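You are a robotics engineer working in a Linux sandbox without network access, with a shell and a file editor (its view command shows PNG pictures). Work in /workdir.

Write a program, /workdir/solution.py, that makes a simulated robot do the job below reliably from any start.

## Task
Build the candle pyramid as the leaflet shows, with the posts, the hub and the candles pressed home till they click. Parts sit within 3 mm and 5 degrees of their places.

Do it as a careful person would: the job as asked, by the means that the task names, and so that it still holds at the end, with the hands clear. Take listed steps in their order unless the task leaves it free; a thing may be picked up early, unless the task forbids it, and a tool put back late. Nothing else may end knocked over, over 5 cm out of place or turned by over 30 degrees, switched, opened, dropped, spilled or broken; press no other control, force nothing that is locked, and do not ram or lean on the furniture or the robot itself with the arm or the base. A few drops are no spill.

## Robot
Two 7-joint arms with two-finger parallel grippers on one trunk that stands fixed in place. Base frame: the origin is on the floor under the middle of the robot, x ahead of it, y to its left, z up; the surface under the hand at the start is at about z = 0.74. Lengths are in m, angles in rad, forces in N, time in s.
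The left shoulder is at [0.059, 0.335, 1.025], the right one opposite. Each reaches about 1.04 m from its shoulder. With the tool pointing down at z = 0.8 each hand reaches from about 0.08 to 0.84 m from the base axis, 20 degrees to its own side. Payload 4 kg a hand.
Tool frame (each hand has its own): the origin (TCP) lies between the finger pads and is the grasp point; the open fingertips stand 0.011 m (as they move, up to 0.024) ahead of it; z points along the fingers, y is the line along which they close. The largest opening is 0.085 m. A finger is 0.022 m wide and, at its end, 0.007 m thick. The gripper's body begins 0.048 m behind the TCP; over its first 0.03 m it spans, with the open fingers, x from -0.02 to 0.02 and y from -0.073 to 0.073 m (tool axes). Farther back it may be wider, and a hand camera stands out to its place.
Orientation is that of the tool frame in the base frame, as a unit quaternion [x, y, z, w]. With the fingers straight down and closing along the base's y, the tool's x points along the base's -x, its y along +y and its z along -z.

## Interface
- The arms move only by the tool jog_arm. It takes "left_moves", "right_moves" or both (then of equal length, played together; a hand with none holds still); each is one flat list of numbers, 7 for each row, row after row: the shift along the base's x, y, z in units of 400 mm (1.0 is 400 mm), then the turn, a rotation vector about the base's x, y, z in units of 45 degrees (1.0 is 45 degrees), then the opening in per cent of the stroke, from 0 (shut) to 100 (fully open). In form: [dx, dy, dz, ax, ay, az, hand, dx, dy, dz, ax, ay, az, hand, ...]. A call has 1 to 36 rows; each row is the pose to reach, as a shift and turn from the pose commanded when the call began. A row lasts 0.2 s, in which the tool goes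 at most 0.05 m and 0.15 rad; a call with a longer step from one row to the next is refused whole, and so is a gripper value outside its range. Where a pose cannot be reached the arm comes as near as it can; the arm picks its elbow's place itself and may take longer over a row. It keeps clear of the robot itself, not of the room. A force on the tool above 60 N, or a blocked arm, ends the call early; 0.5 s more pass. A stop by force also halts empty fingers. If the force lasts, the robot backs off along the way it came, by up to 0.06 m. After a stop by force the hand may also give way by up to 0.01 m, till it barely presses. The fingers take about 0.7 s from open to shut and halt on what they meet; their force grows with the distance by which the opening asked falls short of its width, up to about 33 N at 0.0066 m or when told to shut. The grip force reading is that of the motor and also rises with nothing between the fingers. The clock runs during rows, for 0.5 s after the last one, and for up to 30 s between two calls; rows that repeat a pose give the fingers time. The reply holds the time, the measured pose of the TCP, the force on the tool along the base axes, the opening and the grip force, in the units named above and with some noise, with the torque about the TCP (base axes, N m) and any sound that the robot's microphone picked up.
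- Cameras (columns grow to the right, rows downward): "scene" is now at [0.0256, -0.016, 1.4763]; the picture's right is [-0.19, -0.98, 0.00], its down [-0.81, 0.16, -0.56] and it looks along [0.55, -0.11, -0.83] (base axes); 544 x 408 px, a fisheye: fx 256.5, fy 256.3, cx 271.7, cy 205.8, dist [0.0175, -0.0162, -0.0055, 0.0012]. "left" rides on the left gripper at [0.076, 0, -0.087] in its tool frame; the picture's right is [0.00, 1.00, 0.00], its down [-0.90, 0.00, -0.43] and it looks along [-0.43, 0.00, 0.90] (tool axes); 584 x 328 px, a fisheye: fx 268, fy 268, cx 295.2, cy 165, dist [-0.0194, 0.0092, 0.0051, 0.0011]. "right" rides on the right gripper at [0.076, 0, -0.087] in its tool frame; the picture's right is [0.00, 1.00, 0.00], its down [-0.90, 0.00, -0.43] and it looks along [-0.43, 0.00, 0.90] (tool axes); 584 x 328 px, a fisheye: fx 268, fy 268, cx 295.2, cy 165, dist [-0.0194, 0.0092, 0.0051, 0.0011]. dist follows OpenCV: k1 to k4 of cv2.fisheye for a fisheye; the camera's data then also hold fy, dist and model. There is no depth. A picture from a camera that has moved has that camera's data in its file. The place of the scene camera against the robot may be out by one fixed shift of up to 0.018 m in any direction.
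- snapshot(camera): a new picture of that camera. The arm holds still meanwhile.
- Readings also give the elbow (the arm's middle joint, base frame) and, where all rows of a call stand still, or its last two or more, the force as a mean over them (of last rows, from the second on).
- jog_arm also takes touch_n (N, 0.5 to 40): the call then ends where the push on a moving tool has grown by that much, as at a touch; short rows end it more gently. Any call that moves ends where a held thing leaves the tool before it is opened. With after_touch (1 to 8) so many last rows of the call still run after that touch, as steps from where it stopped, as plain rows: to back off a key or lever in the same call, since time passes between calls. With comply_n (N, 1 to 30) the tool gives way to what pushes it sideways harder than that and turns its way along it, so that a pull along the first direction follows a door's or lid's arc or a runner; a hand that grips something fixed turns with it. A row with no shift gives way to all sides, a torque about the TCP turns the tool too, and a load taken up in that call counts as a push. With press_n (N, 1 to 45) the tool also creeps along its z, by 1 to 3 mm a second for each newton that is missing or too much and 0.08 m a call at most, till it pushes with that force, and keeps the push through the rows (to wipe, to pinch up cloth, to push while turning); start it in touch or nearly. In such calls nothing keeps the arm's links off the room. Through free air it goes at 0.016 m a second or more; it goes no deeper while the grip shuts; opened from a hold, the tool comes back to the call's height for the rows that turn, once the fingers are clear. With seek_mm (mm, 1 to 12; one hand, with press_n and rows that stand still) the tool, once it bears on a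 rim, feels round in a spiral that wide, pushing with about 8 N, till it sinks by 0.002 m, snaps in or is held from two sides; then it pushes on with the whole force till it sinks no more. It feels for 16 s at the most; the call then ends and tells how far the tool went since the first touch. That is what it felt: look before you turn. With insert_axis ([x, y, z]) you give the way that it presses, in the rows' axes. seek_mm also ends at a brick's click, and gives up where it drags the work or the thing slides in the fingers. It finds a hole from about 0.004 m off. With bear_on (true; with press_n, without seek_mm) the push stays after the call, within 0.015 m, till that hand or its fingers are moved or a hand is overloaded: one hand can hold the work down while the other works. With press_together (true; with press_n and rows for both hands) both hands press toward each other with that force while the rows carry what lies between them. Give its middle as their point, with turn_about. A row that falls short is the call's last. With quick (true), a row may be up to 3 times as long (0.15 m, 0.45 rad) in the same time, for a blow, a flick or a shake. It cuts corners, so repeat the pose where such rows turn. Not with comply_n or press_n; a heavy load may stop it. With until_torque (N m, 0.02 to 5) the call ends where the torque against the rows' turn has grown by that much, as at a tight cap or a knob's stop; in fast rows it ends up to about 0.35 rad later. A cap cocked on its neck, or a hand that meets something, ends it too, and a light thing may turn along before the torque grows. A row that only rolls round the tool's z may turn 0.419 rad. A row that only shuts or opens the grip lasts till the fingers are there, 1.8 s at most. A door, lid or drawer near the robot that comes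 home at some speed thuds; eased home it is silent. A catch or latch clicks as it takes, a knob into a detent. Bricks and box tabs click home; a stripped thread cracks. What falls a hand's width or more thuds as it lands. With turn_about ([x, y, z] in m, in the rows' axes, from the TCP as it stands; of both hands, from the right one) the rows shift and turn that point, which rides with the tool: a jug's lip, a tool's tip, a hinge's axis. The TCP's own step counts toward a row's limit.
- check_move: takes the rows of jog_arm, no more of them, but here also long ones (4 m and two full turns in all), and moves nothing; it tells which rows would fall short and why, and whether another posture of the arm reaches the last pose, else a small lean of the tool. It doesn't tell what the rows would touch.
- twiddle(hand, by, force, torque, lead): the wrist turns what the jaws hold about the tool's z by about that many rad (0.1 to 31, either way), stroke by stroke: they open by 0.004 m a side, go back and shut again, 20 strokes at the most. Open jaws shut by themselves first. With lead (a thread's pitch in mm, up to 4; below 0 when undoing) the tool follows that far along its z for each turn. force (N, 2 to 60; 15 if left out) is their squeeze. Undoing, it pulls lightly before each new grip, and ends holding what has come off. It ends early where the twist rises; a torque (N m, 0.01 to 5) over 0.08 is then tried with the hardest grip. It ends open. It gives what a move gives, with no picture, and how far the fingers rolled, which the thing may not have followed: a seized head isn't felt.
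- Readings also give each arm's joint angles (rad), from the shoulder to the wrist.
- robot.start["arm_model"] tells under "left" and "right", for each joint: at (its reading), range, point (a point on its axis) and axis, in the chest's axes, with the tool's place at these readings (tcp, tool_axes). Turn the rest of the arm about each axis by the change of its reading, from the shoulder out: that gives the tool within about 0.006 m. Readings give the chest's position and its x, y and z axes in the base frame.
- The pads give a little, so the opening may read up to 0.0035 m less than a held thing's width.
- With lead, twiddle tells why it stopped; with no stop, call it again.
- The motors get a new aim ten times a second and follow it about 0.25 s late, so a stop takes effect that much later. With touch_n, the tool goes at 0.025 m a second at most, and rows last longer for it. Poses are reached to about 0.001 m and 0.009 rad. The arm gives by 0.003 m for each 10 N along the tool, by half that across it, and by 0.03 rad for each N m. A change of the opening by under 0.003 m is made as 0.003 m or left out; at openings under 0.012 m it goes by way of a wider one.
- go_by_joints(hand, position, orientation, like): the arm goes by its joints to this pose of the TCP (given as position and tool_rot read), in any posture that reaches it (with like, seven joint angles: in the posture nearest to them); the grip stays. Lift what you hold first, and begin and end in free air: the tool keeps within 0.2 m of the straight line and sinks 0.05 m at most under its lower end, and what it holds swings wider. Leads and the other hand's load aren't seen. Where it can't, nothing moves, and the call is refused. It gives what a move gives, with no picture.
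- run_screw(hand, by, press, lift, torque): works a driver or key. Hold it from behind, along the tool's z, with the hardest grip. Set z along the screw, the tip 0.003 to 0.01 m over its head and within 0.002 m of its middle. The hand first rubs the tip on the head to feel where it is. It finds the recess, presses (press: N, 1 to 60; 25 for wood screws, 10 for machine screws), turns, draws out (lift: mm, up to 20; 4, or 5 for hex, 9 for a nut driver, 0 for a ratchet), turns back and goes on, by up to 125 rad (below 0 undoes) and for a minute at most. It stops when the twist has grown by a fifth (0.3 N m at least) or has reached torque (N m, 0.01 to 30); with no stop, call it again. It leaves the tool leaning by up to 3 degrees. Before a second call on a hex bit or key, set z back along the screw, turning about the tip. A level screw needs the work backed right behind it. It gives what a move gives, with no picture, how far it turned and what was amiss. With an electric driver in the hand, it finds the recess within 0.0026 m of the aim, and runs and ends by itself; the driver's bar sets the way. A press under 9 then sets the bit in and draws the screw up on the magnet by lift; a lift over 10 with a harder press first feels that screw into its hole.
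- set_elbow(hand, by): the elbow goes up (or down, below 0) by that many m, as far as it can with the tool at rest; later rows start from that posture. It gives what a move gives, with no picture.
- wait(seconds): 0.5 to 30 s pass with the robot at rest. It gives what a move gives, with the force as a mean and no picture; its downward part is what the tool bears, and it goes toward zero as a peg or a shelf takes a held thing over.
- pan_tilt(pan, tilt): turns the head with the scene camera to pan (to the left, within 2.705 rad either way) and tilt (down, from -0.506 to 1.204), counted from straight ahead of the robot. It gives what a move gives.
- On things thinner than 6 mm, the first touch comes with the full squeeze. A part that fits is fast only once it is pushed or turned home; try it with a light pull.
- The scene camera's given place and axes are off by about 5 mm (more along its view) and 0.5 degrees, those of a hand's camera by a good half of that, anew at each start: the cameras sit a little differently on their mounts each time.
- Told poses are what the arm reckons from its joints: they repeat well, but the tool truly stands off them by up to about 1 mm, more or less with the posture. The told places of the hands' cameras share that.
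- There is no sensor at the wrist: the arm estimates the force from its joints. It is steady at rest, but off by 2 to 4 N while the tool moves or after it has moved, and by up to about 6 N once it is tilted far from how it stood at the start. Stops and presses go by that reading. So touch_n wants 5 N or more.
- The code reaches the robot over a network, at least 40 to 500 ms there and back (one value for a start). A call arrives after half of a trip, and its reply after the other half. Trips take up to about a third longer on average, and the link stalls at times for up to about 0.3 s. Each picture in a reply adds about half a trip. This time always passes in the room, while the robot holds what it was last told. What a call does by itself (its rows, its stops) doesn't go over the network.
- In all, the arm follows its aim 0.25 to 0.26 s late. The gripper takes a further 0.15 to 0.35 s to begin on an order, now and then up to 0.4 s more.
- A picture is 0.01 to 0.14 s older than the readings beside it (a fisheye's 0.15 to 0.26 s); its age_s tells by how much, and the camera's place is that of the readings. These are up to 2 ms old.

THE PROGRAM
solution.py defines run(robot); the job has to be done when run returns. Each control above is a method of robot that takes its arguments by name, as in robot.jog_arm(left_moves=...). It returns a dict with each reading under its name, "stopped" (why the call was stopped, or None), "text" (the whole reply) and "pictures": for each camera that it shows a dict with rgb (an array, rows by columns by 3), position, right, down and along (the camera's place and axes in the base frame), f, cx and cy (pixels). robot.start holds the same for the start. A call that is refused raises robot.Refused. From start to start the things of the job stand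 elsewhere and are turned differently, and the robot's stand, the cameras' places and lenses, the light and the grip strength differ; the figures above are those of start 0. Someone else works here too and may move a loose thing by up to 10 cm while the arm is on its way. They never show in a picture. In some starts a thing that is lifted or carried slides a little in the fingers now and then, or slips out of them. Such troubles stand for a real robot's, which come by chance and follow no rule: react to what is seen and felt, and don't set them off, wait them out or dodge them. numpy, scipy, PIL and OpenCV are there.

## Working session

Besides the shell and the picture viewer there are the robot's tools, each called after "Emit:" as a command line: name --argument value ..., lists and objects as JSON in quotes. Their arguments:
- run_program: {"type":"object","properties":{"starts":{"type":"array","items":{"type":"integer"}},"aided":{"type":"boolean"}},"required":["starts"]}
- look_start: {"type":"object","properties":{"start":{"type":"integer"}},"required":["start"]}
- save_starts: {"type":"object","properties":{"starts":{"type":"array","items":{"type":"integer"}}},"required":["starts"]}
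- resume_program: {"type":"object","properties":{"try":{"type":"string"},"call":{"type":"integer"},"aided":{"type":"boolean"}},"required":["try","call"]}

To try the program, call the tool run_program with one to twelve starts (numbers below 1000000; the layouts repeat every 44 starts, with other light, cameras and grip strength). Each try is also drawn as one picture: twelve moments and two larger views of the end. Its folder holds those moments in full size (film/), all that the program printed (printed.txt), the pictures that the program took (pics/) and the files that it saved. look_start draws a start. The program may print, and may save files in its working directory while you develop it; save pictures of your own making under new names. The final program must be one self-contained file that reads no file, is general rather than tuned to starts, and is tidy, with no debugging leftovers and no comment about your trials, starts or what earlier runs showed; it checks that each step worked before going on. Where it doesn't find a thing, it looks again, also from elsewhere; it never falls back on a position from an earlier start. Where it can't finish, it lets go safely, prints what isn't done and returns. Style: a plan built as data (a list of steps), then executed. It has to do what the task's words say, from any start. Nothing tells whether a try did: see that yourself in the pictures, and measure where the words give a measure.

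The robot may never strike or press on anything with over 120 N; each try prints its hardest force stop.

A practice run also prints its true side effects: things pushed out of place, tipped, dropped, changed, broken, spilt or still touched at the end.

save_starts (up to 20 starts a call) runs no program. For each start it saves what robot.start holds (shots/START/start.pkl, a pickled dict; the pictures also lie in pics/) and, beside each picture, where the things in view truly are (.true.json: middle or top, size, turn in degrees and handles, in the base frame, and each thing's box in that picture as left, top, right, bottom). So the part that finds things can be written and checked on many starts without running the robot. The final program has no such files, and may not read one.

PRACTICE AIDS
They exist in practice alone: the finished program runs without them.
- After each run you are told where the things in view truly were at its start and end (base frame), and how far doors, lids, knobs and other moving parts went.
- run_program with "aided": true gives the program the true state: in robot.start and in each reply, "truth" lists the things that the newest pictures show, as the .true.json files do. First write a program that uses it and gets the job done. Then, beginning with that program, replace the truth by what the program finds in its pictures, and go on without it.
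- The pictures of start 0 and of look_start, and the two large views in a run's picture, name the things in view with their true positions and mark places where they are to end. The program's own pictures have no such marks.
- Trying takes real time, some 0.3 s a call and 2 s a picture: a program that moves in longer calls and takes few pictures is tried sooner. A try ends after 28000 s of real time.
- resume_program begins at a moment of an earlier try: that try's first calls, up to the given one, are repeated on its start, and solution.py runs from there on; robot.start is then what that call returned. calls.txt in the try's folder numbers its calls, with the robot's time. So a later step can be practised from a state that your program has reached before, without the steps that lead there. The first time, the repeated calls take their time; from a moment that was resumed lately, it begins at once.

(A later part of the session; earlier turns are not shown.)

View /workdir/v/a.png

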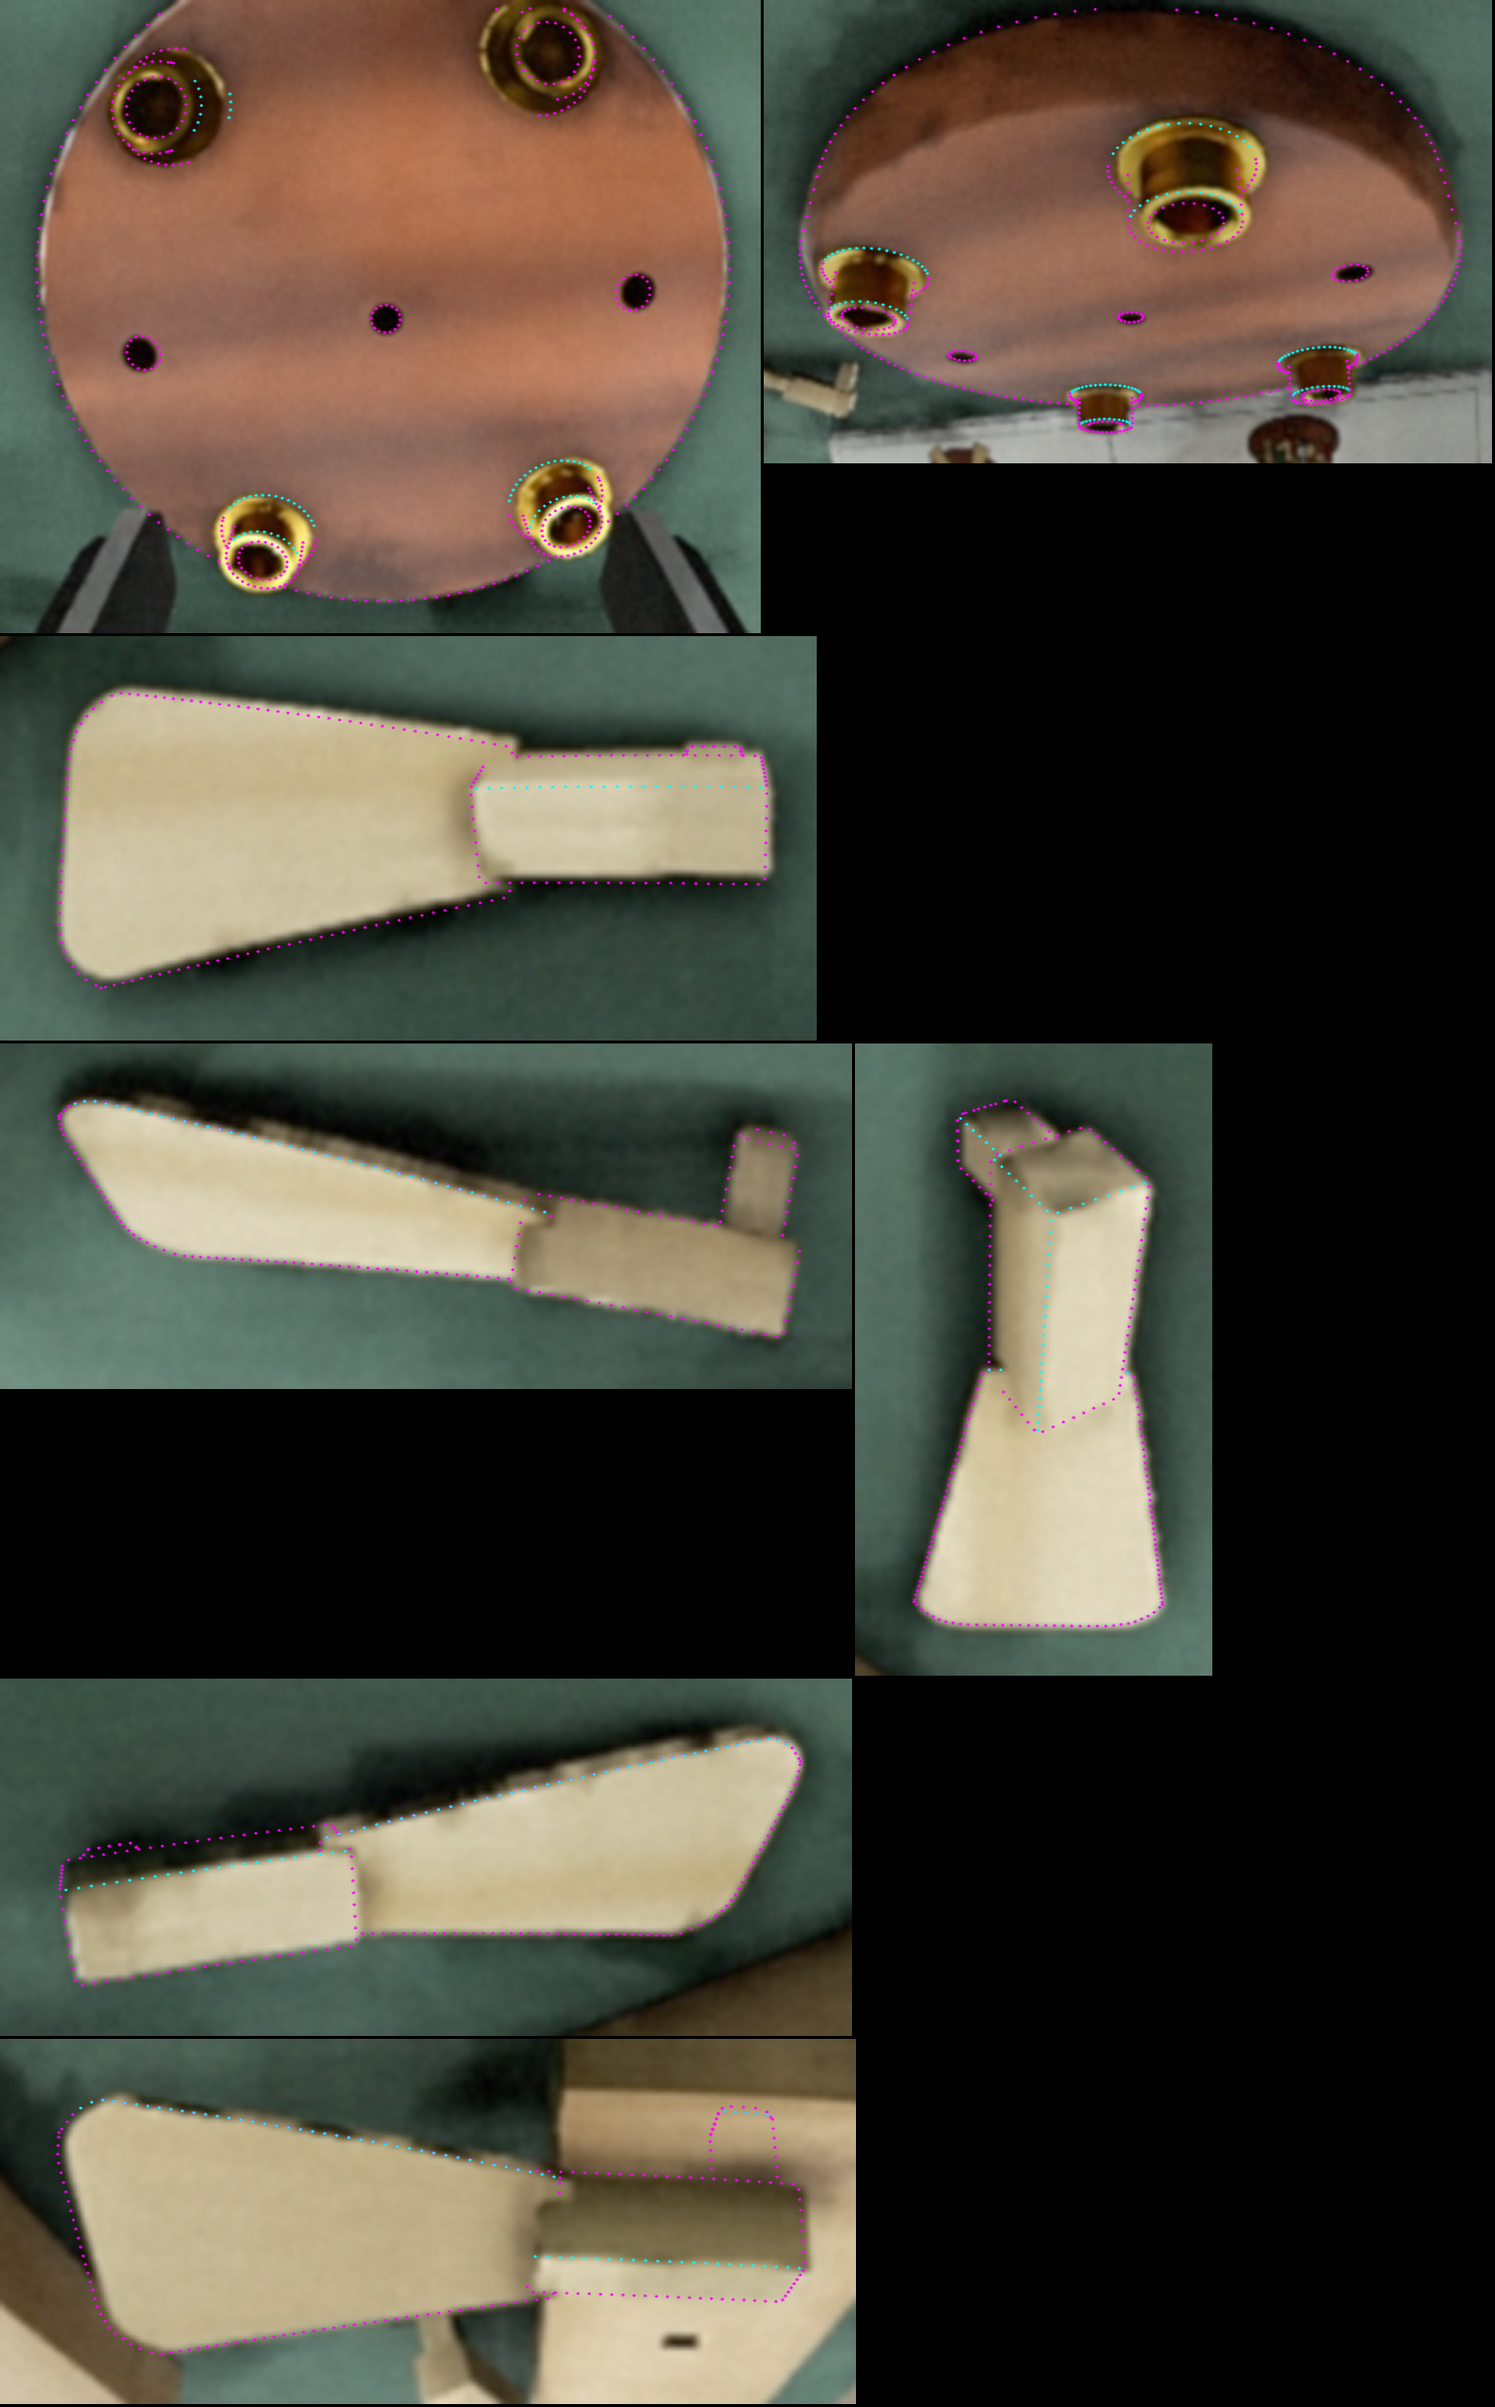

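```bash
cd /workdir; ls; ls dev dev/src runs; cat dev/src/10_frames.py dev/src/20_shapes.py
```

```text
dev
mont.py
pics
runs
shots
solution.py
start0
v
dev:
calR.npy
cam0.py
e1.py
e2.py
e3.py
lib.py
rect.py
show.py
src
t1.py
t2.py
t3.py
t4.py
t5.py
t6.py
t7.py
x0.py

dev/src:
10_frames.py
20_shapes.py
25_parts.py
30_view.py
40_fit.py

runs:
002_start1
003_start0
004_start0
005_start0
006_start0
007_start0
"""Builds the candle pyramid of the leaflet with two arms and their hand cameras.

Every part is found by its colours, measured by fitting its outline to the
pictures, measured again in the fingers, set or pressed into its place and
then checked.  Lengths are in metres, except where shapes are drawn (mm).
"""
from collections import namedtuple

import cv2
import numpy as np
from scipy.spatial.transform import Rotation

MM = 0.001
DEG = np.pi / 180
UP = np.array([0.0, 0.0, 1.0])
TABLE_Z = 0.74


class Trouble(Exception):
    """A step did not go as it should."""


# ---------------------------------------------------------------- frames

def frame(position=(0, 0, 0), rotvec=(0, 0, 0)):
    pose = np.eye(4)
    pose[:3, :3] = Rotation.from_rotvec(rotvec).as_matrix()
    pose[:3, 3] = position
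    return pose


def spin(angle, axis=2):
    """A turn about one of the three axes."""
    return frame(rotvec=np.eye(3)[axis] * angle)


def inverse(pose):
    return np.linalg.inv(pose)


def carry(pose, points):
    return np.asarray(points) @ pose[:3, :3].T + pose[:3, 3]


def shifted(pose, by):
    return frame(by) @ pose


def placed(pose, position):
    return shifted(pose, np.asarray(position) - pose[:3, 3])


def turn_between(start, end):
    return Rotation.from_matrix(end[:3, :3] @ start[:3, :3].T).as_rotvec()


def gap(one, other):
    """The distance and the angle between two poses."""
    return norm(one[:3, 3] - other[:3, 3]), norm(turn_between(one, other))


def heading(pose):
    return np.arctan2(pose[1, 0], pose[0, 0])


def lean(pose):
    return np.arccos(np.clip(pose[2, 2], -1, 1))


def wrap(angle, period=2 * np.pi):
    return (angle + period / 2) % period - period / 2


def norm(vectors):
    return np.linalg.norm(vectors, axis=-1)


def unit(vectors):
    return vectors / (norm(vectors)[..., None] + 1e-12)


def polar(radius, angle):
    return np.stack([radius * np.cos(angle), radius * np.sin(angle)], -1)


def tool_down(yaw, pitch=0.0):
    """Fingers down.  The camera looks toward yaw; pitch swings the fingertips that way."""
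    return spin(yaw) @ spin(np.pi - pitch, 1)


# ---------------------------------------------------------------- shapes

MAT, PALE, BROWN, BRASS, RED, GREEN, WHITE, BLACK = range(8)


def circle(radius, at=(0, 0), step=2.0):
    count = int(np.clip(2 * np.pi * radius / step, 16, 160))
    return polar(radius, np.arange(count) * 2 * np.pi / count) + at


def rectangle(x0, x1, y0, y1):
    return np.array([(x0, y0), (x1, y0), (x1, y1), (x0, y1)], float)


def between(a, b, step):
    """Points spread evenly over a line, without its ends."""
    count = max(1, int(round(norm(b - a) / step)))
    return a + (b - a) * ((np.arange(count) + 0.5) / count)[:, None]


def level(points, z):
    return np.column_stack([points, np.broadcast_to(z, len(points))])


class Shape:
    """A rigid thing, drawn in millimetres from turned profiles and prisms."""

    def __init__(self, step=2.0):
        self.step = step
        self.edges = np.zeros((0, 17))   # point, tangent, two face normals, way out, colour, is a hole
        self.flanks = np.zeros((0, 7))   # axis x, y; radius, z; normal r, z; colour
        self.cones = np.zeros((0, 6))    # axis x, y; z0, z1; r0, r1
        self.blocks = []                 # planes of convex blocks
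        self.skin = np.zeros((0, 3))     # points for clearance checks

    def _edge(self, points, tangent, one, other, colour, out=None):
        way = unit(one + other) if out is None else out
        columns = (points * MM, tangent, one, other, way, [colour, out is not None])
        rows = np.hstack([np.broadcast_to(c, (len(points), np.shape(c)[-1])) for c in columns])
        self.edges = np.vstack([self.edges, rows])

    def turned(self, profile, colour, at=(0, 0), under=True):
        """A solid of revolution; profile holds (radius, z) from the foot upward."""
        outline = np.array([(0, profile[0][1])] + list(profile) + [(0, profile[-1][1])], float)
        ways = unit(np.diff(outline, axis=0))
        normals = ways[:, ::-1] * (1, -1)
        for i, (radius, z) in enumerate(outline[1:-1]):
            bend = ways[i, 0] * ways[i + 1, 1] - ways[i, 1] * ways[i + 1, 0]
            if bend > 0.05 and radius > 1 and (under or i):
                ring = circle(radius, step=self.step)
                out = level(unit(ring), 0)
                one, other = (out * n[0] + UP * n[1] for n in normals[i:i + 2])
                self._edge(level(ring + at, z), np.cross(UP, out), one, other, colour)
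        for a, b, normal in zip(outline[:-1], outline[1:], normals):
            if b[1] > a[1]:
                self.cones = np.vstack([self.cones, np.array([*at, a[1], b[1], a[0], b[0]]) * MM])
                rows = [[*np.multiply([*at, *p], MM), *normal, colour] for p in between(a, b, self.step)]
                self.flanks = np.vstack([self.flanks, rows])
            for radius, z in np.vstack([a, between(a, b, 7)]):
                ring = circle(radius, at, 7)[::1 if radius > 12 else 2]
                self.skin = np.vstack([self.skin, level(ring, z) * MM])
        return self

    def ball(self, radius, z, colour, span=70):
        angles = np.linspace(-span, span, 11) * DEG
        return self.turned(polar(radius, angles) + (0, z), colour)

    def prism(self, outline, z0, z1, colour, pose=np.eye(4), foot=None):
        """A convex outline (anticlockwise) raised from z0 to z1; foot is another outline at z0."""
        low = carry(pose, level(outline if foot is None else foot, z0))
        high = carry(pose, level(outline, z1))
        axis = pose[:3, 2]
        sides = unit(np.cross(np.roll(low, -1, 0) - low, high - low))
        for i, side in enumerate(sides):
            j = (i + 1) % len(low)
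            for a, b, other in ((low[i], low[j], -axis), (high[i], high[j], axis), (low[j], high[j], sides[j])):
                self._edge(between(a, b, self.step), unit(b - a), side, other, colour)
            for a, b in zip(between(low[i], low[j], 7), between(high[i], high[j], 7)):
                inward = between(b, high.mean(0), 14)
                self.skin = np.vstack([self.skin, np.vstack([a, between(a, b, 10), b, inward]) * MM])
        normals = np.vstack([sides, -axis, axis])
        through = np.vstack([low, low[0], high[0]]) * MM
        self.blocks.append(level(normals, (normals * through).sum(1)))
        return self

    def hole(self, outline, z, colour=BLACK):
        """The mouth of a hole in a level face."""
        for a, b in zip(outline, np.roll(outline, -1, 0)):
            way = np.append(unit(b - a), 0)
            self._edge(level(between(a, b, 1.5), z), way, UP, UP, colour, np.cross(way, UP))
        return self

    def outline(self, eye):
        """The edges that face the eye: point, tangent, way out, colour, and whether it is a boundary."""
        e = self.edges
        sight = unit(eye - e[:, :3])
        one, other = (sight * e[:, 6:9]).sum(1), (sight * e[:, 9:12]).sum(1)
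        front, back = np.maximum(one, other), np.minimum(one, other)
        is_hole = e[:, 16] > 0
        sharp = (e[:, 6:9] * e[:, 9:12]).sum(1) < 0.5
        keep = np.where(is_hole, front > 0.25, (front > 0) & ((back <= 0) | (sharp & (back > 0.2))))
        lift = np.where(is_hole[:, None], e[:, 6:9], e[:, 12:15])
        parts = [np.column_stack([e[:, :6], e[:, 12:16], is_hole | (back <= 0), lift])[keep]]
        f = self.flanks
        flat = eye[:2] - f[:, :2]
        cosine = (f[:, 2] - f[:, 5] / f[:, 4] * (eye[2] - f[:, 3])) / (norm(flat) + 1e-9)
        keep = np.abs(cosine) < 0.95
        f, flat, cosine = f[keep], flat[keep], cosine[keep]
        for side in (1, -1):
            out = level(polar(1.0, np.arctan2(flat[:, 1], flat[:, 0]) + side * np.arccos(cosine)), 0)
            point = level(f[:, :2], f[:, 3]) + out * f[:, 2:3]
            normal = out * f[:, 4:5] + UP * f[:, 5:6]
            tangent = UP * f[:, 4:5] - out * f[:, 5:6]
            parts.append(np.column_stack([point, tangent, normal, f[:, 6], np.ones(len(f)), normal]))
        return np.vstack(parts)

    def hides(self, points, eye):
        """Which of the points this shape hides from the eye (both in its own frame)."""
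        hidden = np.zeros(len(points), bool)
        ray = eye - points
        for planes in self.blocks:
            height = points @ planes[:, :3].T - planes[:, 3]
            rate = ray @ planes[:, :3].T
            t = -height / np.where(np.abs(rate) < 1e-9, 1e-9, rate)
            enter = np.where(rate < 0, t, 0).max(1).clip(0)
            hidden |= enter < np.where(rate >= 0, t, 1).min(1).clip(None, 1)
        if len(self.cones):
            x, y, z0, z1, r0, r1 = self.cones.T
            rise = np.where(np.abs(ray[:, 2:]) < 1e-9, 1e-9, ray[:, 2:])
            ta, tb = (z0 - points[:, 2:]) / rise, (z1 - points[:, 2:]) / rise
            first, last = np.minimum(ta, tb).clip(0), np.maximum(ta, tb).clip(None, 1)
            slope = (r1 - r0) / (z1 - z0)
            px, py, pr = points[:, :1] - x, points[:, 1:2] - y, r0 + slope * (points[:, 2:] - z0)
            a = ray[:, :1] ** 2 + ray[:, 1:2] ** 2 - (slope * rise) ** 2
            b = px * ray[:, :1] + py * ray[:, 1:2] - pr * slope * rise
            c = px ** 2 + py ** 2 - pr ** 2
            nearest = np.clip(-b / np.maximum(a, 1e-12), first, last)
            inside = np.min([(a * t + 2 * b) * t + c for t in (first, last, nearest)], 0) < 0
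            hidden |= (inside & (first < last)).any(1)
        return hidden
```

```bash
cd /workdir; cat dev/src/25_parts.py dev/src/30_view.py dev/src/40_fit.py
```

```text
# ---------------------------------------------------------------- the kit

POST_SEATS = [(68, 0), (-68, 0)]
CUP_SEATS = polar(78, np.array([55, 125, 235, 305]) * DEG)
RING_SEATS = polar(30, np.array([0, 120, 240]) * DEG)
VANE_RADIUS = 27.5
BASE_TOP = 23.5
RACK_TOP = 20


def base_shape():
    shape = Shape(4).turned([(100, 0), (100, 21.5), (98, BASE_TOP)], BROWN)
    shape.step = 2
    shape.hole(circle(3.9), BASE_TOP)
    for at in POST_SEATS:
        shape.hole(circle(5.2, at), BASE_TOP)
    for at in CUP_SEATS:
        shape.turned([(15, BASE_TOP), (15, 25), (11, 25), (11, 38)], BRASS, at, under=False)
        shape.hole(circle(7.4, at), 38)
    return shape


def spindle_shape():
    shape = Shape().turned([(1.5, 0), (3.5, 3), (3.5, 16)], BRASS)
    shape.turned([(47, 16), (47, 22)], PALE)
    shape.turned([(6.5, 22), (6.5, 118), (4.5, 123)], PALE, under=False)
    shape.turned([(4, 123), (4, 188), (2.5, 189), (2.5, 200), (1, 203)], BRASS, under=False)
    for at in RING_SEATS:
        shape.turned([(14.5, 22), (14.5, 30)], PALE, at, under=False).hole(circle(11, at), 30, PALE)
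    return shape


def snowman_shape():
    shape = Shape().turned([(8, 0), (10, 2), (10, 8)], PALE)
    shape.ball(11.5, 16.5, WHITE).ball(9, 33.5, WHITE).ball(6.7, 47, WHITE, 55)
    shape.turned([(6.5, 40), (6.5, 43)], RED)
    return shape.turned([(8, 52.5), (8, 54), (5, 54), (5, 63)], BLACK)


def tree_shape():
    shape = Shape().turned([(8, 0), (10, 2), (10, 8)], PALE)
    tiers = [(12, 8), (6, 21.5), (10, 21.5), (5, 35), (8, 35), (4, 48), (6, 48), (0.5, 60)]
    return shape.turned(tiers, GREEN)


def post_shape():
    return Shape().turned([(3.5, 0), (5, 1.5), (5, 13), (10, 13), (10, 30), (7, 36), (9.5, 52), (7, 125),
                           (10, 130), (10, 149), (4, 149), (4, 160), (1.5, 165)], PALE)


def beam_shape():
    shape = Shape(3).prism(rectangle(-85, 85, -13, 13), 0, 12, BROWN)
    for at in POST_SEATS + [(0, 0)]:
        shape.hole(circle(4.4, at), 12)
    return shape


def candle_shape():
    return Shape().turned([(5.3, 0), (7, 2), (7, 66), (1.5, 74)], RED)


def hub_shape():
    shape = Shape().turned([(38, 0), (38, 20)], BROWN)
    shape.turned([(8, 20), (8, 31), (5, 35), (1, 36)], BRASS, under=False)
    mouth = level(rectangle(VANE_RADIUS - 3.5, VANE_RADIUS + 3.5, -3.5, 3.5), 0)
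    for k in range(6):
        shape.hole(carry(spin(k * 60 * DEG), mouth)[:, :2], 20)
    return shape


def vane_shape(back=5., front=29., wide=6., high=12., peg=3.2, deep=13., start=25., end=89., w0=8.5, w1=19., thick=1.2, pitch=35., mid=6., cut=6.):
    """Its origin is where the peg leaves the root block; the blade points along x."""
    shape = Shape(1.5).prism(rectangle(-back, front, -wide, wide), 0, high, PALE)
    square = rectangle(-peg, peg, -peg, peg)
    shape.prism(square, 1.5 - deep, 0, PALE).prism(square, -deep, 1.5 - deep, PALE, foot=square * 0.7)
    half = [(start, w0), (end - cut, w1), (end - 0.55 * cut, w1 - 0.2 * cut), (end - 0.15 * cut, w1 - 0.6 * cut), (end, w1 - 1.1 * cut)]
    blade = np.array([(x, -y) for x, y in half] + half[::-1])
    return shape.prism(blade, -thick, thick, PALE, frame((0, 0, mid), (pitch * DEG, 0, 0)))


# ---------------------------------------------------------------- pictures

class View:
    """One picture of a fisheye camera, with the hand that took it."""

    def __init__(self, picture, hand=None, fingers=None):
        axes = np.column_stack([picture["right"], picture["down"], picture["along"]])
        self.told = frame(picture["position"], Rotation.from_matrix(axes).as_rotvec())
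        self.hand, self.fingers = hand, fingers
        self.focal = np.array([picture["f"], picture["fy"]])
        self.centre = np.array([picture["cx"], picture["cy"]])
        self.dist = np.array(picture["dist"])
        self.rgb = cv2.GaussianBlur(picture["rgb"].astype(np.float32), (0, 0), 0.6)
        self.size = np.array(self.rgb.shape[1::-1])
        self.colours = colour_chances(self.rgb)

    @property
    def pose(self):
        return self.told @ self.hand.mount_error

    def project(self, points):
        local = carry(inverse(self.pose), points)
        radius = np.hypot(local[..., 0], local[..., 1]) + 1e-12
        angle = np.minimum(np.arctan2(radius, local[..., 2]), 1.4)
        bent = angle * np.polyval([*self.dist[::-1], 1], angle * angle)
        return local[..., :2] * (bent / radius)[..., None] * self.focal + self.centre

    def covers(self, pixels, margin=3):
        inside = ((pixels > margin) & (pixels < self.size - 1 - margin)).all(-1)
        return inside & (norm((pixels - self.centre) / self.focal) < 1.02)

    @staticmethod
    def sample(image, pixels):
        grid = pixels.astype(np.float32).reshape(-1, pixels.shape[-2], 2)
        values = cv2.remap(image, grid, None, cv2.INTER_LINEAR, borderMode=cv2.BORDER_REPLICATE)
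        return values.reshape(pixels.shape[:-1] + image.shape[2:])

    def chance(self, colour, pixels):
        return self.sample(self.colours[colour], pixels) / np.float32(255)


# ---------------------------------------------------------------- fitting outlines to pictures

class Body:
    """A thing with a shape and a pose."""

    def __init__(self, name, shape, pose):
        self.name, self.shape, self.pose = name, shape, pose
        self.support = 0.0      # the share of its outline that the last fit found
        self.contrast = 0.0     # how well that outline parts its colour from other colours
        self.seen = 0           # how many points of its outline were in sight
        self.spread = None      # the last fit's covariance, about its origin, in base axes

    def points(self):
        return carry(self.pose, self.shape.skin)


def visible_outline(body, view, others):
    """The outline of a body as far as a view shows it."""
    eye = view.pose[:3, 3]
    rows = body.shape.outline(carry(inverse(body.pose), eye))
    rotation = body.pose[:3, :3].T
    points, tangents, outs = carry(body.pose, rows[:, :3]), rows[:, 3:6] @ rotation, rows[:, 6:9] @ rotation
    pixels = view.project(points)
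    probes = points + rows[:, 11:14] @ rotation * 0.4 * MM
    keep = view.covers(pixels) & (norm(np.cross(tangents, unit(eye - points))) > 0.3)
    for other in [body, view.fingers] + [b for b in others if b is not body]:
        if keep.any() and other is not None and may_hide(other, probes[keep], eye):
            back = inverse(other.pose)
            keep[keep] = ~other.shape.hides(carry(back, probes[keep]), carry(back, eye))
    points, pixels = points[keep], pixels[keep]
    along = view.project(points + tangents[keep] * 0.1 * MM) - pixels
    normals = unit(along[:, ::-1] * (1, -1))
    outward = view.project(points + outs[keep] * 0.1 * MM) - pixels
    normals *= np.where((outward * normals).sum(1) < 0, -1, 1)[:, None]
    return points, pixels, normals, rows[keep, 9].astype(int), rows[keep, 10] > 0


def may_hide(body, points, eye):
    """Whether any line from the eye to a point comes near the body."""
    skin = body.shape.skin
    low, high = skin.min(0), skin.max(0)
    middle = carry(body.pose, (low + high) / 2) - eye
    rays = points - eye
    t = np.clip(rays @ middle / (rays * rays).sum(1), 0, 1)
    return (norm(rays * t[:, None] - middle) < norm(high - low) / 2 + 2 * MM).any()


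def edge_candidates(view, pixels, normals, colours, boundary, reach):
    """For each outline point the three likeliest edges along its normal: offsets, merits, colour steps."""
    offsets = np.arange(-reach - 2.5, reach + 2.6, 0.5)
    lines = pixels[:, None] + normals[:, None] * offsets[:, None]
    side = normals[:, None, ::-1] * (0.8, -0.8)
    rgb = (view.sample(view.rgb, lines + side) + view.sample(view.rgb, lines - side)) / 2
    step = norm(rgb[:, 6:-2] - rgb[:, 2:-6])
    own = np.zeros(lines.shape[:2], np.float32)
    for colour in np.unique(colours):
        own[colours == colour] = view.chance(colour, lines[colours == colour])
    inner, outer = own[:, :-8], own[:, 8:]
    match = np.where(boundary[:, None], inner * (1 - 0.7 * outer), 0.3 * inner * outer)
    merit = step / (step + 25) * (0.12 + 0.88 * match)
    left, middle, right = step[:, :-2], step[:, 1:-1], step[:, 2:]
    merit = np.where((middle > left) & (middle >= right) & (middle > 7), merit[:, 1:-1], 0)
    exact = offsets[5:-5] + 0.25 * (left - right) / np.minimum(left - 2 * middle + right, -1e-6)
    best = np.argsort(-merit, 1)[:, :3]
    return [np.take_along_axis(a, best, 1) for a in (exact, merit, (inner - outer)[:, 1:-1])]


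def pixel_rates(view, points, pixels, normals):
    """How far outline points move along their normals in the picture as they move in space."""
    moved = view.project(points[:, None] + np.eye(3) * 0.1 * MM) - pixels[:, None]
    return (moved * normals[:, None]).sum(2) / (0.1 * MM)


def motion_rates(rates, points, about):
    """The same for a shift and a turn in the frame about."""
    axes = about[:3, :3]
    return np.hstack([rates @ axes, np.cross(points - about[:3, 3], rates) @ axes])


def fit(freedoms, views, others=(), reaches=(8, 4, 2), mount=None):
    """Moves bodies till their outlines lie on the pictures' edges.

    freedoms maps each body to (a frame, six standard deviations of its shift
    and turn in that frame).  With mount (six deviations) the camera's place
    on the hand is fitted as well.
    """
    bodies = list(freedoms)
    scene = bodies + [b for b in others if b not in freedoms]
    starts = [b.pose for b in bodies]
    hand = views[0].hand
    mount_start = hand.mount_error
    scale = np.concatenate([freedoms[b][1] for b in bodies] + ([] if mount is None else [mount]))
    state = np.zeros(len(scale))
    for reach in reaches:
        blocks = []
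        for i, body in enumerate(bodies):
            for view in views:
                points, pixels, normals, colours, boundary = visible_outline(body, view, scene)
                if len(points) < 3:
                    continue
                rates = pixel_rates(view, points, pixels, normals)
                rows = np.zeros((len(points), len(scale)))
                rows[:, 6 * i:6 * i + 6] = motion_rates(rates, points, freedoms[body][0])
                if mount is not None:
                    rows[:, -6:] = -motion_rates(rates, points, view.pose)
                found = edge_candidates(view, pixels, normals, colours, boundary, reach)
                blocks.append((rows * scale, *found, boundary, np.full(len(points), i)))
        if not blocks:
            for body in bodies:
                body.support = body.contrast = body.seen = 0
            return
        rows, offsets, merits, steps, boundary, owner = (np.concatenate(c) for c in zip(*blocks))
        change = np.zeros(len(scale))
        for width in np.geomspace(max(reach / 2, 0.7), max(reach / 6, 0.5), 6):
            misses = offsets - (rows @ change)[:, None]
            likely = merits * np.exp(-0.5 * (misses / width) ** 2)
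            total = likely.sum(1) + 1e-9
            weights = total / (total + 0.15) / max(width, 1.0) ** 2
            normal = rows.T @ (rows * weights[:, None]) + np.eye(len(scale))
            pull = rows.T @ (weights * (likely * misses).sum(1) / total) - state - change
            change += np.linalg.solve(normal, pull)
        state += change
        for i, body in enumerate(bodies):
            about, move = freedoms[body][0], (state * scale)[6 * i:6 * i + 6]
            body.pose = about @ frame(move[:3], move[3:]) @ inverse(about) @ starts[i]
        if mount is not None:
            hand.mount_error = mount_start @ frame((state * scale)[-6:-3], (state * scale)[-3:])
    near = np.exp(-0.5 * ((offsets - (rows @ change)[:, None]) / 0.8) ** 2) * (merits > 0)
    covariance = np.linalg.inv(normal) * np.outer(scale, scale)
    for i, body in enumerate(bodies):
        mine = (owner == i) & boundary
        body.seen = int(mine.sum())
        body.support = near.max(1)[mine].sum() / max(body.seen, 1)
        body.contrast = (near * steps.clip(0)).max(1)[mine].sum() / max(body.seen, 1)
        body.spread = covariance[6 * i:6 * i + 6, 6 * i:6 * i + 6]


def resting(body, shift=5 * MM, turn=5 * DEG, rise=1 * MM, tilt=0.2 * DEG):
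    """The freedom of a thing that stands on something level."""
    return frame(body.pose[:3, 3]), np.array([shift, shift, rise, tilt, tilt, turn])
```

```bash
cd /workdir; cat dev/lib.py dev/x0.py dev/t7.py dev/show.py
```

```text
import glob,pickle,sys,time,json,os
_src=''.join(open(f).read() for f in sorted(glob.glob(os.path.dirname(os.path.abspath(__file__))+'/src/*.py')))
open('/tmp/_sol.py','w').write(_src)
exec(compile(_src,'/tmp/_sol.py','exec'))
np.set_printoptions(suppress=True,linewidth=200,precision=2)
if 'colour_chances' not in globals():
    def colour_chances(rgb): return np.full((8,)+rgb.shape[:2],200,np.uint8)
class FakeHand:
    def __init__(s,e=np.zeros(6)): s.mount_error=frame(e[:3],e[3:])
def draw(view,bodies,others=(),scale=4,pad=14,box=None):
    out=[visible_outline(b,view,list(bodies)+list(others)) for b in bodies]
    px=np.vstack([o[1] for o in out]); bd=np.concatenate([o[4] for o in out])
    if box is None:
        if not len(px): return np.zeros((10,10,3),np.uint8)
        lo=np.maximum(px.min(0)-pad,0).astype(int); hi=np.minimum(px.max(0)+pad,view.size).astype(int)
    else: lo,hi=np.array(box[:2]),np.array(box[2:])
    im=cv2.resize((255*(view.rgb[lo[1]:hi[1],lo[0]:hi[0],::-1]/255)**0.8).astype(np.uint8),None,fx=scale,fy=scale,interpolation=cv2.INTER_CUBIC)
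    for p,b in zip((px-lo+0.5)*scale-0.5,bd): cv2.circle(im,tuple((p*16).round().astype(int)),14 if scale>2 else 8,(255,0,255) if b else (255,255,0),-1,cv2.LINE_AA,4)
    return im
def sheet(ims,out,width=1700):
    rows=[[]]
    for a in ims:
        if sum(b.shape[1]+3 for b in rows[-1])+a.shape[1]>width and rows[-1]: rows.append([])
        rows[-1].append(a)
    R=[]
    for r in rows:
        h=max(a.shape[0] for a in r); R.append(np.hstack([np.pad(a,((0,h-a.shape[0]+3),(0,3),(0,0))) for a in r]))
    w=max(a.shape[1] for a in R); cv2.imwrite(out,np.vstack([np.pad(a,((0,0),(0,w-a.shape[1]),(0,0))) for a in R]))
def shapefit(make,params,free,groups,rounds=5,reach=3):
    """groups: list of (body, views, freedom fn). Gauss-Newton on shape parameters and poses."""
    from scipy.spatial import cKDTree
    params=dict(params)
    for it in range(rounds):
        sh=make(**params); alts=[make(**{**params,k:params[k]+0.3}) for k in free]
        n=len(free)+6*len(groups); H=np.zeros((n,n)); g=np.zeros(n); H[:len(free),:len(free)]+=np.eye(len(free))*0.3
        for gi,(b,views,fr) in enumerate(groups):
            b.shape=sh; fit({b:fr(b)},views,reaches=(reach,2)); about,sig=fr(b); o=len(free)+6*gi
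            H[o:o+6,o:o+6]+=np.diag(1/sig**2)
            for v in views:
                P,px,nm,col,bd=visible_outline(b,v,[])
                if len(P)<3: continue
                J=np.zeros((len(P),n)); J[:,o:o+6]=motion_rates(pixel_rates(v,P,px,nm),P,about); ok=np.ones(len(P),bool)
                for k,a in enumerate(alts):
                    P2,px2,nm2,_,_=visible_outline(Body('',a,b.pose),v,[])
                    d,j=cKDTree(np.c_[P2,nm2*0.002]).query(np.c_[P,nm*0.002]); ok&=d<0.0018
                    J[:,k]=((px2[j]-px)*(nm+nm2[j])/2).sum(1)/0.3
                off,mer,_=edge_candidates(v,px,nm,col,bd,reach)
                wd=max(0.7,reach/2*0.7**it); lk=mer*np.exp(-0.5*(off/wd)**2); t=lk.sum(1)+1e-9; w=t/(t+0.15)*ok; r=(lk*off).sum(1)/t
                H+=J.T@(J*w[:,None]); g+=J.T@(w*r)
        d=np.linalg.solve(H,g)
        for k,x in zip(free,d): params[k]+=float(np.clip(x*1.3,-1.5,1.5))
    sd=np.sqrt(np.diag(np.linalg.inv(H)))
    print(', '.join(f'{k}={params[k]:.2f}({s:.2f})' for k,s in zip(free,sd)),'support',[round(g[0].support,2) for g in groups])
    for b,views,fr in groups: b.shape=make(**params); fit({b:fr(b)},views,reaches=(2,2))
    return params
import numpy as np, cv2, pickle
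from scipy.spatial.transform import Rotation as Rot
DOWN=Rot.from_quat([0,1,0,0])
def ori(yaw,pitch=0,roll=0):
    return Rot.from_euler('z',yaw,degrees=True)*Rot.from_euler('y',-pitch,degrees=True)*Rot.from_euler('x',roll,degrees=True)*DOWN
LOG=[]
class Arm:
    def __init__(s, robot, name):
        s.r=robot; s.n=name
        s.p=np.array(robot.start[name+'_position']); s.R=Rot.from_quat(robot.start[name+'_tool_rot']); s.g=100
    def go(s,p=None,R=None,g=None,step=0.04,hold=1,**k):
        R=s.R if R is None else R
        p=s.p if p is None else np.array(p,float)
        if g is not None: s.g=g
        d=p-s.p; w=(R*s.R.inv()).as_rotvec()
        n=int(max(1,np.ceil(np.linalg.norm(d)/step),np.ceil(np.linalg.norm(w)/0.13)))
        rows=[]
        for i in list(range(1,n+1))+[n]*hold: rows+=list(d*i/n/0.4)+list(w*i/n/(np.pi/4))+[s.g]
        o=s.r.jog_arm(**{s.n+'_moves':[float(x) for x in rows]},**k)
        s.p=p; s.R=R; s.o=o
        pm=np.array(o[s.n+'_position']); Rm=Rot.from_quat(o[s.n+'_tool_rot'])
        print(s.n,o['time'],p.round(4),'err',((pm-p)*1000).round(1),np.degrees((Rm*R.inv()).as_rotvec()).round(1),o[s.n+'_joint angles'],o[s.n+'_opening'],o[s.n+'_ft_force'],o['stopped'] or '',[ (a,o[a]) for a in o if 'sound' in a or 'hear' in a])
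        if o['stopped'] or np.linalg.norm(pm-p)>0.004 or (Rm*R.inv()).magnitude()>0.03:
            s.p=pm; s.R=Rm; print('RESYNC',[l for l in o['text'].split(chr(10)) if not l.startswith(('left_','right_','chest','head','time'))])
        return o
    def snap(s,tag=''):
        o=s.r.snapshot(camera=s.n); pic=dict(o['pictures'][s.n]); pic.update(tag=tag,hand=s.n,truth=o.get('truth'))
        LOG.append(pic); print('  snap',len(LOG)-1,tag); pickle.dump(LOG,open('log.pkl','wb'))
    def look(s,tgt,yaw,pitch,dist,tag='',off=0):
        R=ori(yaw,pitch); a=np.radians(25.5-off)
        c=np.array(tgt)-R.apply([-np.sin(a),0,np.cos(a)])*dist
        s.go(c-R.apply([0.076,0,-0.087]),R); s.snap(tag)
from lib import *
import inspect
H=FakeHand(np.load('calR.npy'))
L=pickle.load(open('../runs/006_start0/log.pkl','rb')); V=[View(p,H) for p in L[:21]]
b=Body('base',base_shape(),frame((0.5976,-0.1129,0.74),(0,0,97.5*DEG)))
t=time.time(); fit({b:resting(b)},V[:10],reaches=(4,2,2),mount=np.array([3*MM]*3+[.3*DEG]*3)); print(time.time()-t,b.support,b.pose[:3,3]*1000,heading(b.pose)/DEG,H.mount_error[:3,3]*1000,turn_between(np.eye(4),H.mount_error)*1000)
ims=[draw(V[i],[b],scale=2.5) for i in (1,3)]
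sh=vane_shape(); best=[]
for pitch in (35,-35):
  for roll in (30,-30):
    P=spin(-131*DEG)@spin(10*DEG,1)@spin(roll*DEG,0); P=placed(P,np.array([0.618,-0.307,0.747])-P[:3,:3]@np.array([42,0,2])*MM)
    v=Body('vane',vane_shape(pitch=pitch),P); fr=lambda v:(frame(carry(v.pose,(0.03,0,0))),np.array([5*MM]*3+[8*DEG]*3))
    fit({v:fr(v)},V[10:17],reaches=(10,6,3,2)); print(pitch,roll,v.support); best.append((v.support,pitch,v))
_,pitch,v=max(best,key=lambda x:x[0])
par={k:p.default for k,p in inspect.signature(vane_shape).parameters.items()}; par['pitch']=pitch
w=Body('vane',sh,frame((0.381,-0.40,0.762)))
par=shapefit(vane_shape,par,list(par),[(v,V[10:17],fr),(w,V[17:21],fr)],rounds=10,reach=5)
for x in (v,w): print(x.pose[:3,3]*1000,Rotation.from_matrix(x.pose[:3,:3]).as_euler('ZYX',degrees=True),lean(x.pose)/DEG,x.points()[:,2].min())
sheet(ims+[draw(V[i],[v]) for i in (10,12,13,15)]+[draw(V[i],[w]) for i in (17,)],'../v/a.png')
import sys,pickle,cv2,numpy as np
# show.py run out scale cols idx...
L=pickle.load(open(sys.argv[1]+'/log.pkl','rb')); sc=float(sys.argv[3]); cols=int(sys.argv[4]); ims=[]
for i in sys.argv[5:]:
    crop=None
    if ':' in i: i,c=i.split(':'); crop=[int(x) for x in c.split(',')]
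    p=L[int(i)]; a=p['rgb'][...,::-1]
    if crop: a=a[crop[1]:crop[3],crop[0]:crop[2]]
    a=cv2.resize(a,None,fx=sc,fy=sc,interpolation=cv2.INTER_CUBIC if sc>=1 else cv2.INTER_AREA); cv2.putText(a,i+' '+p['tag'],(4,14),0,0.5,(0,255,255),1); ims.append(a)
h=max(a.shape[0] for a in ims); w=max(a.shape[1] for a in ims)
ims=[np.pad(a,((0,h-a.shape[0]),(0,w-a.shape[1]),(0,0))) for a in ims]
while len(ims)%cols: ims.append(ims[0]*0)
cv2.imwrite(sys.argv[2],np.vstack([np.hstack(ims[i:i+cols]) for i in range(0,len(ims),cols)]))
```

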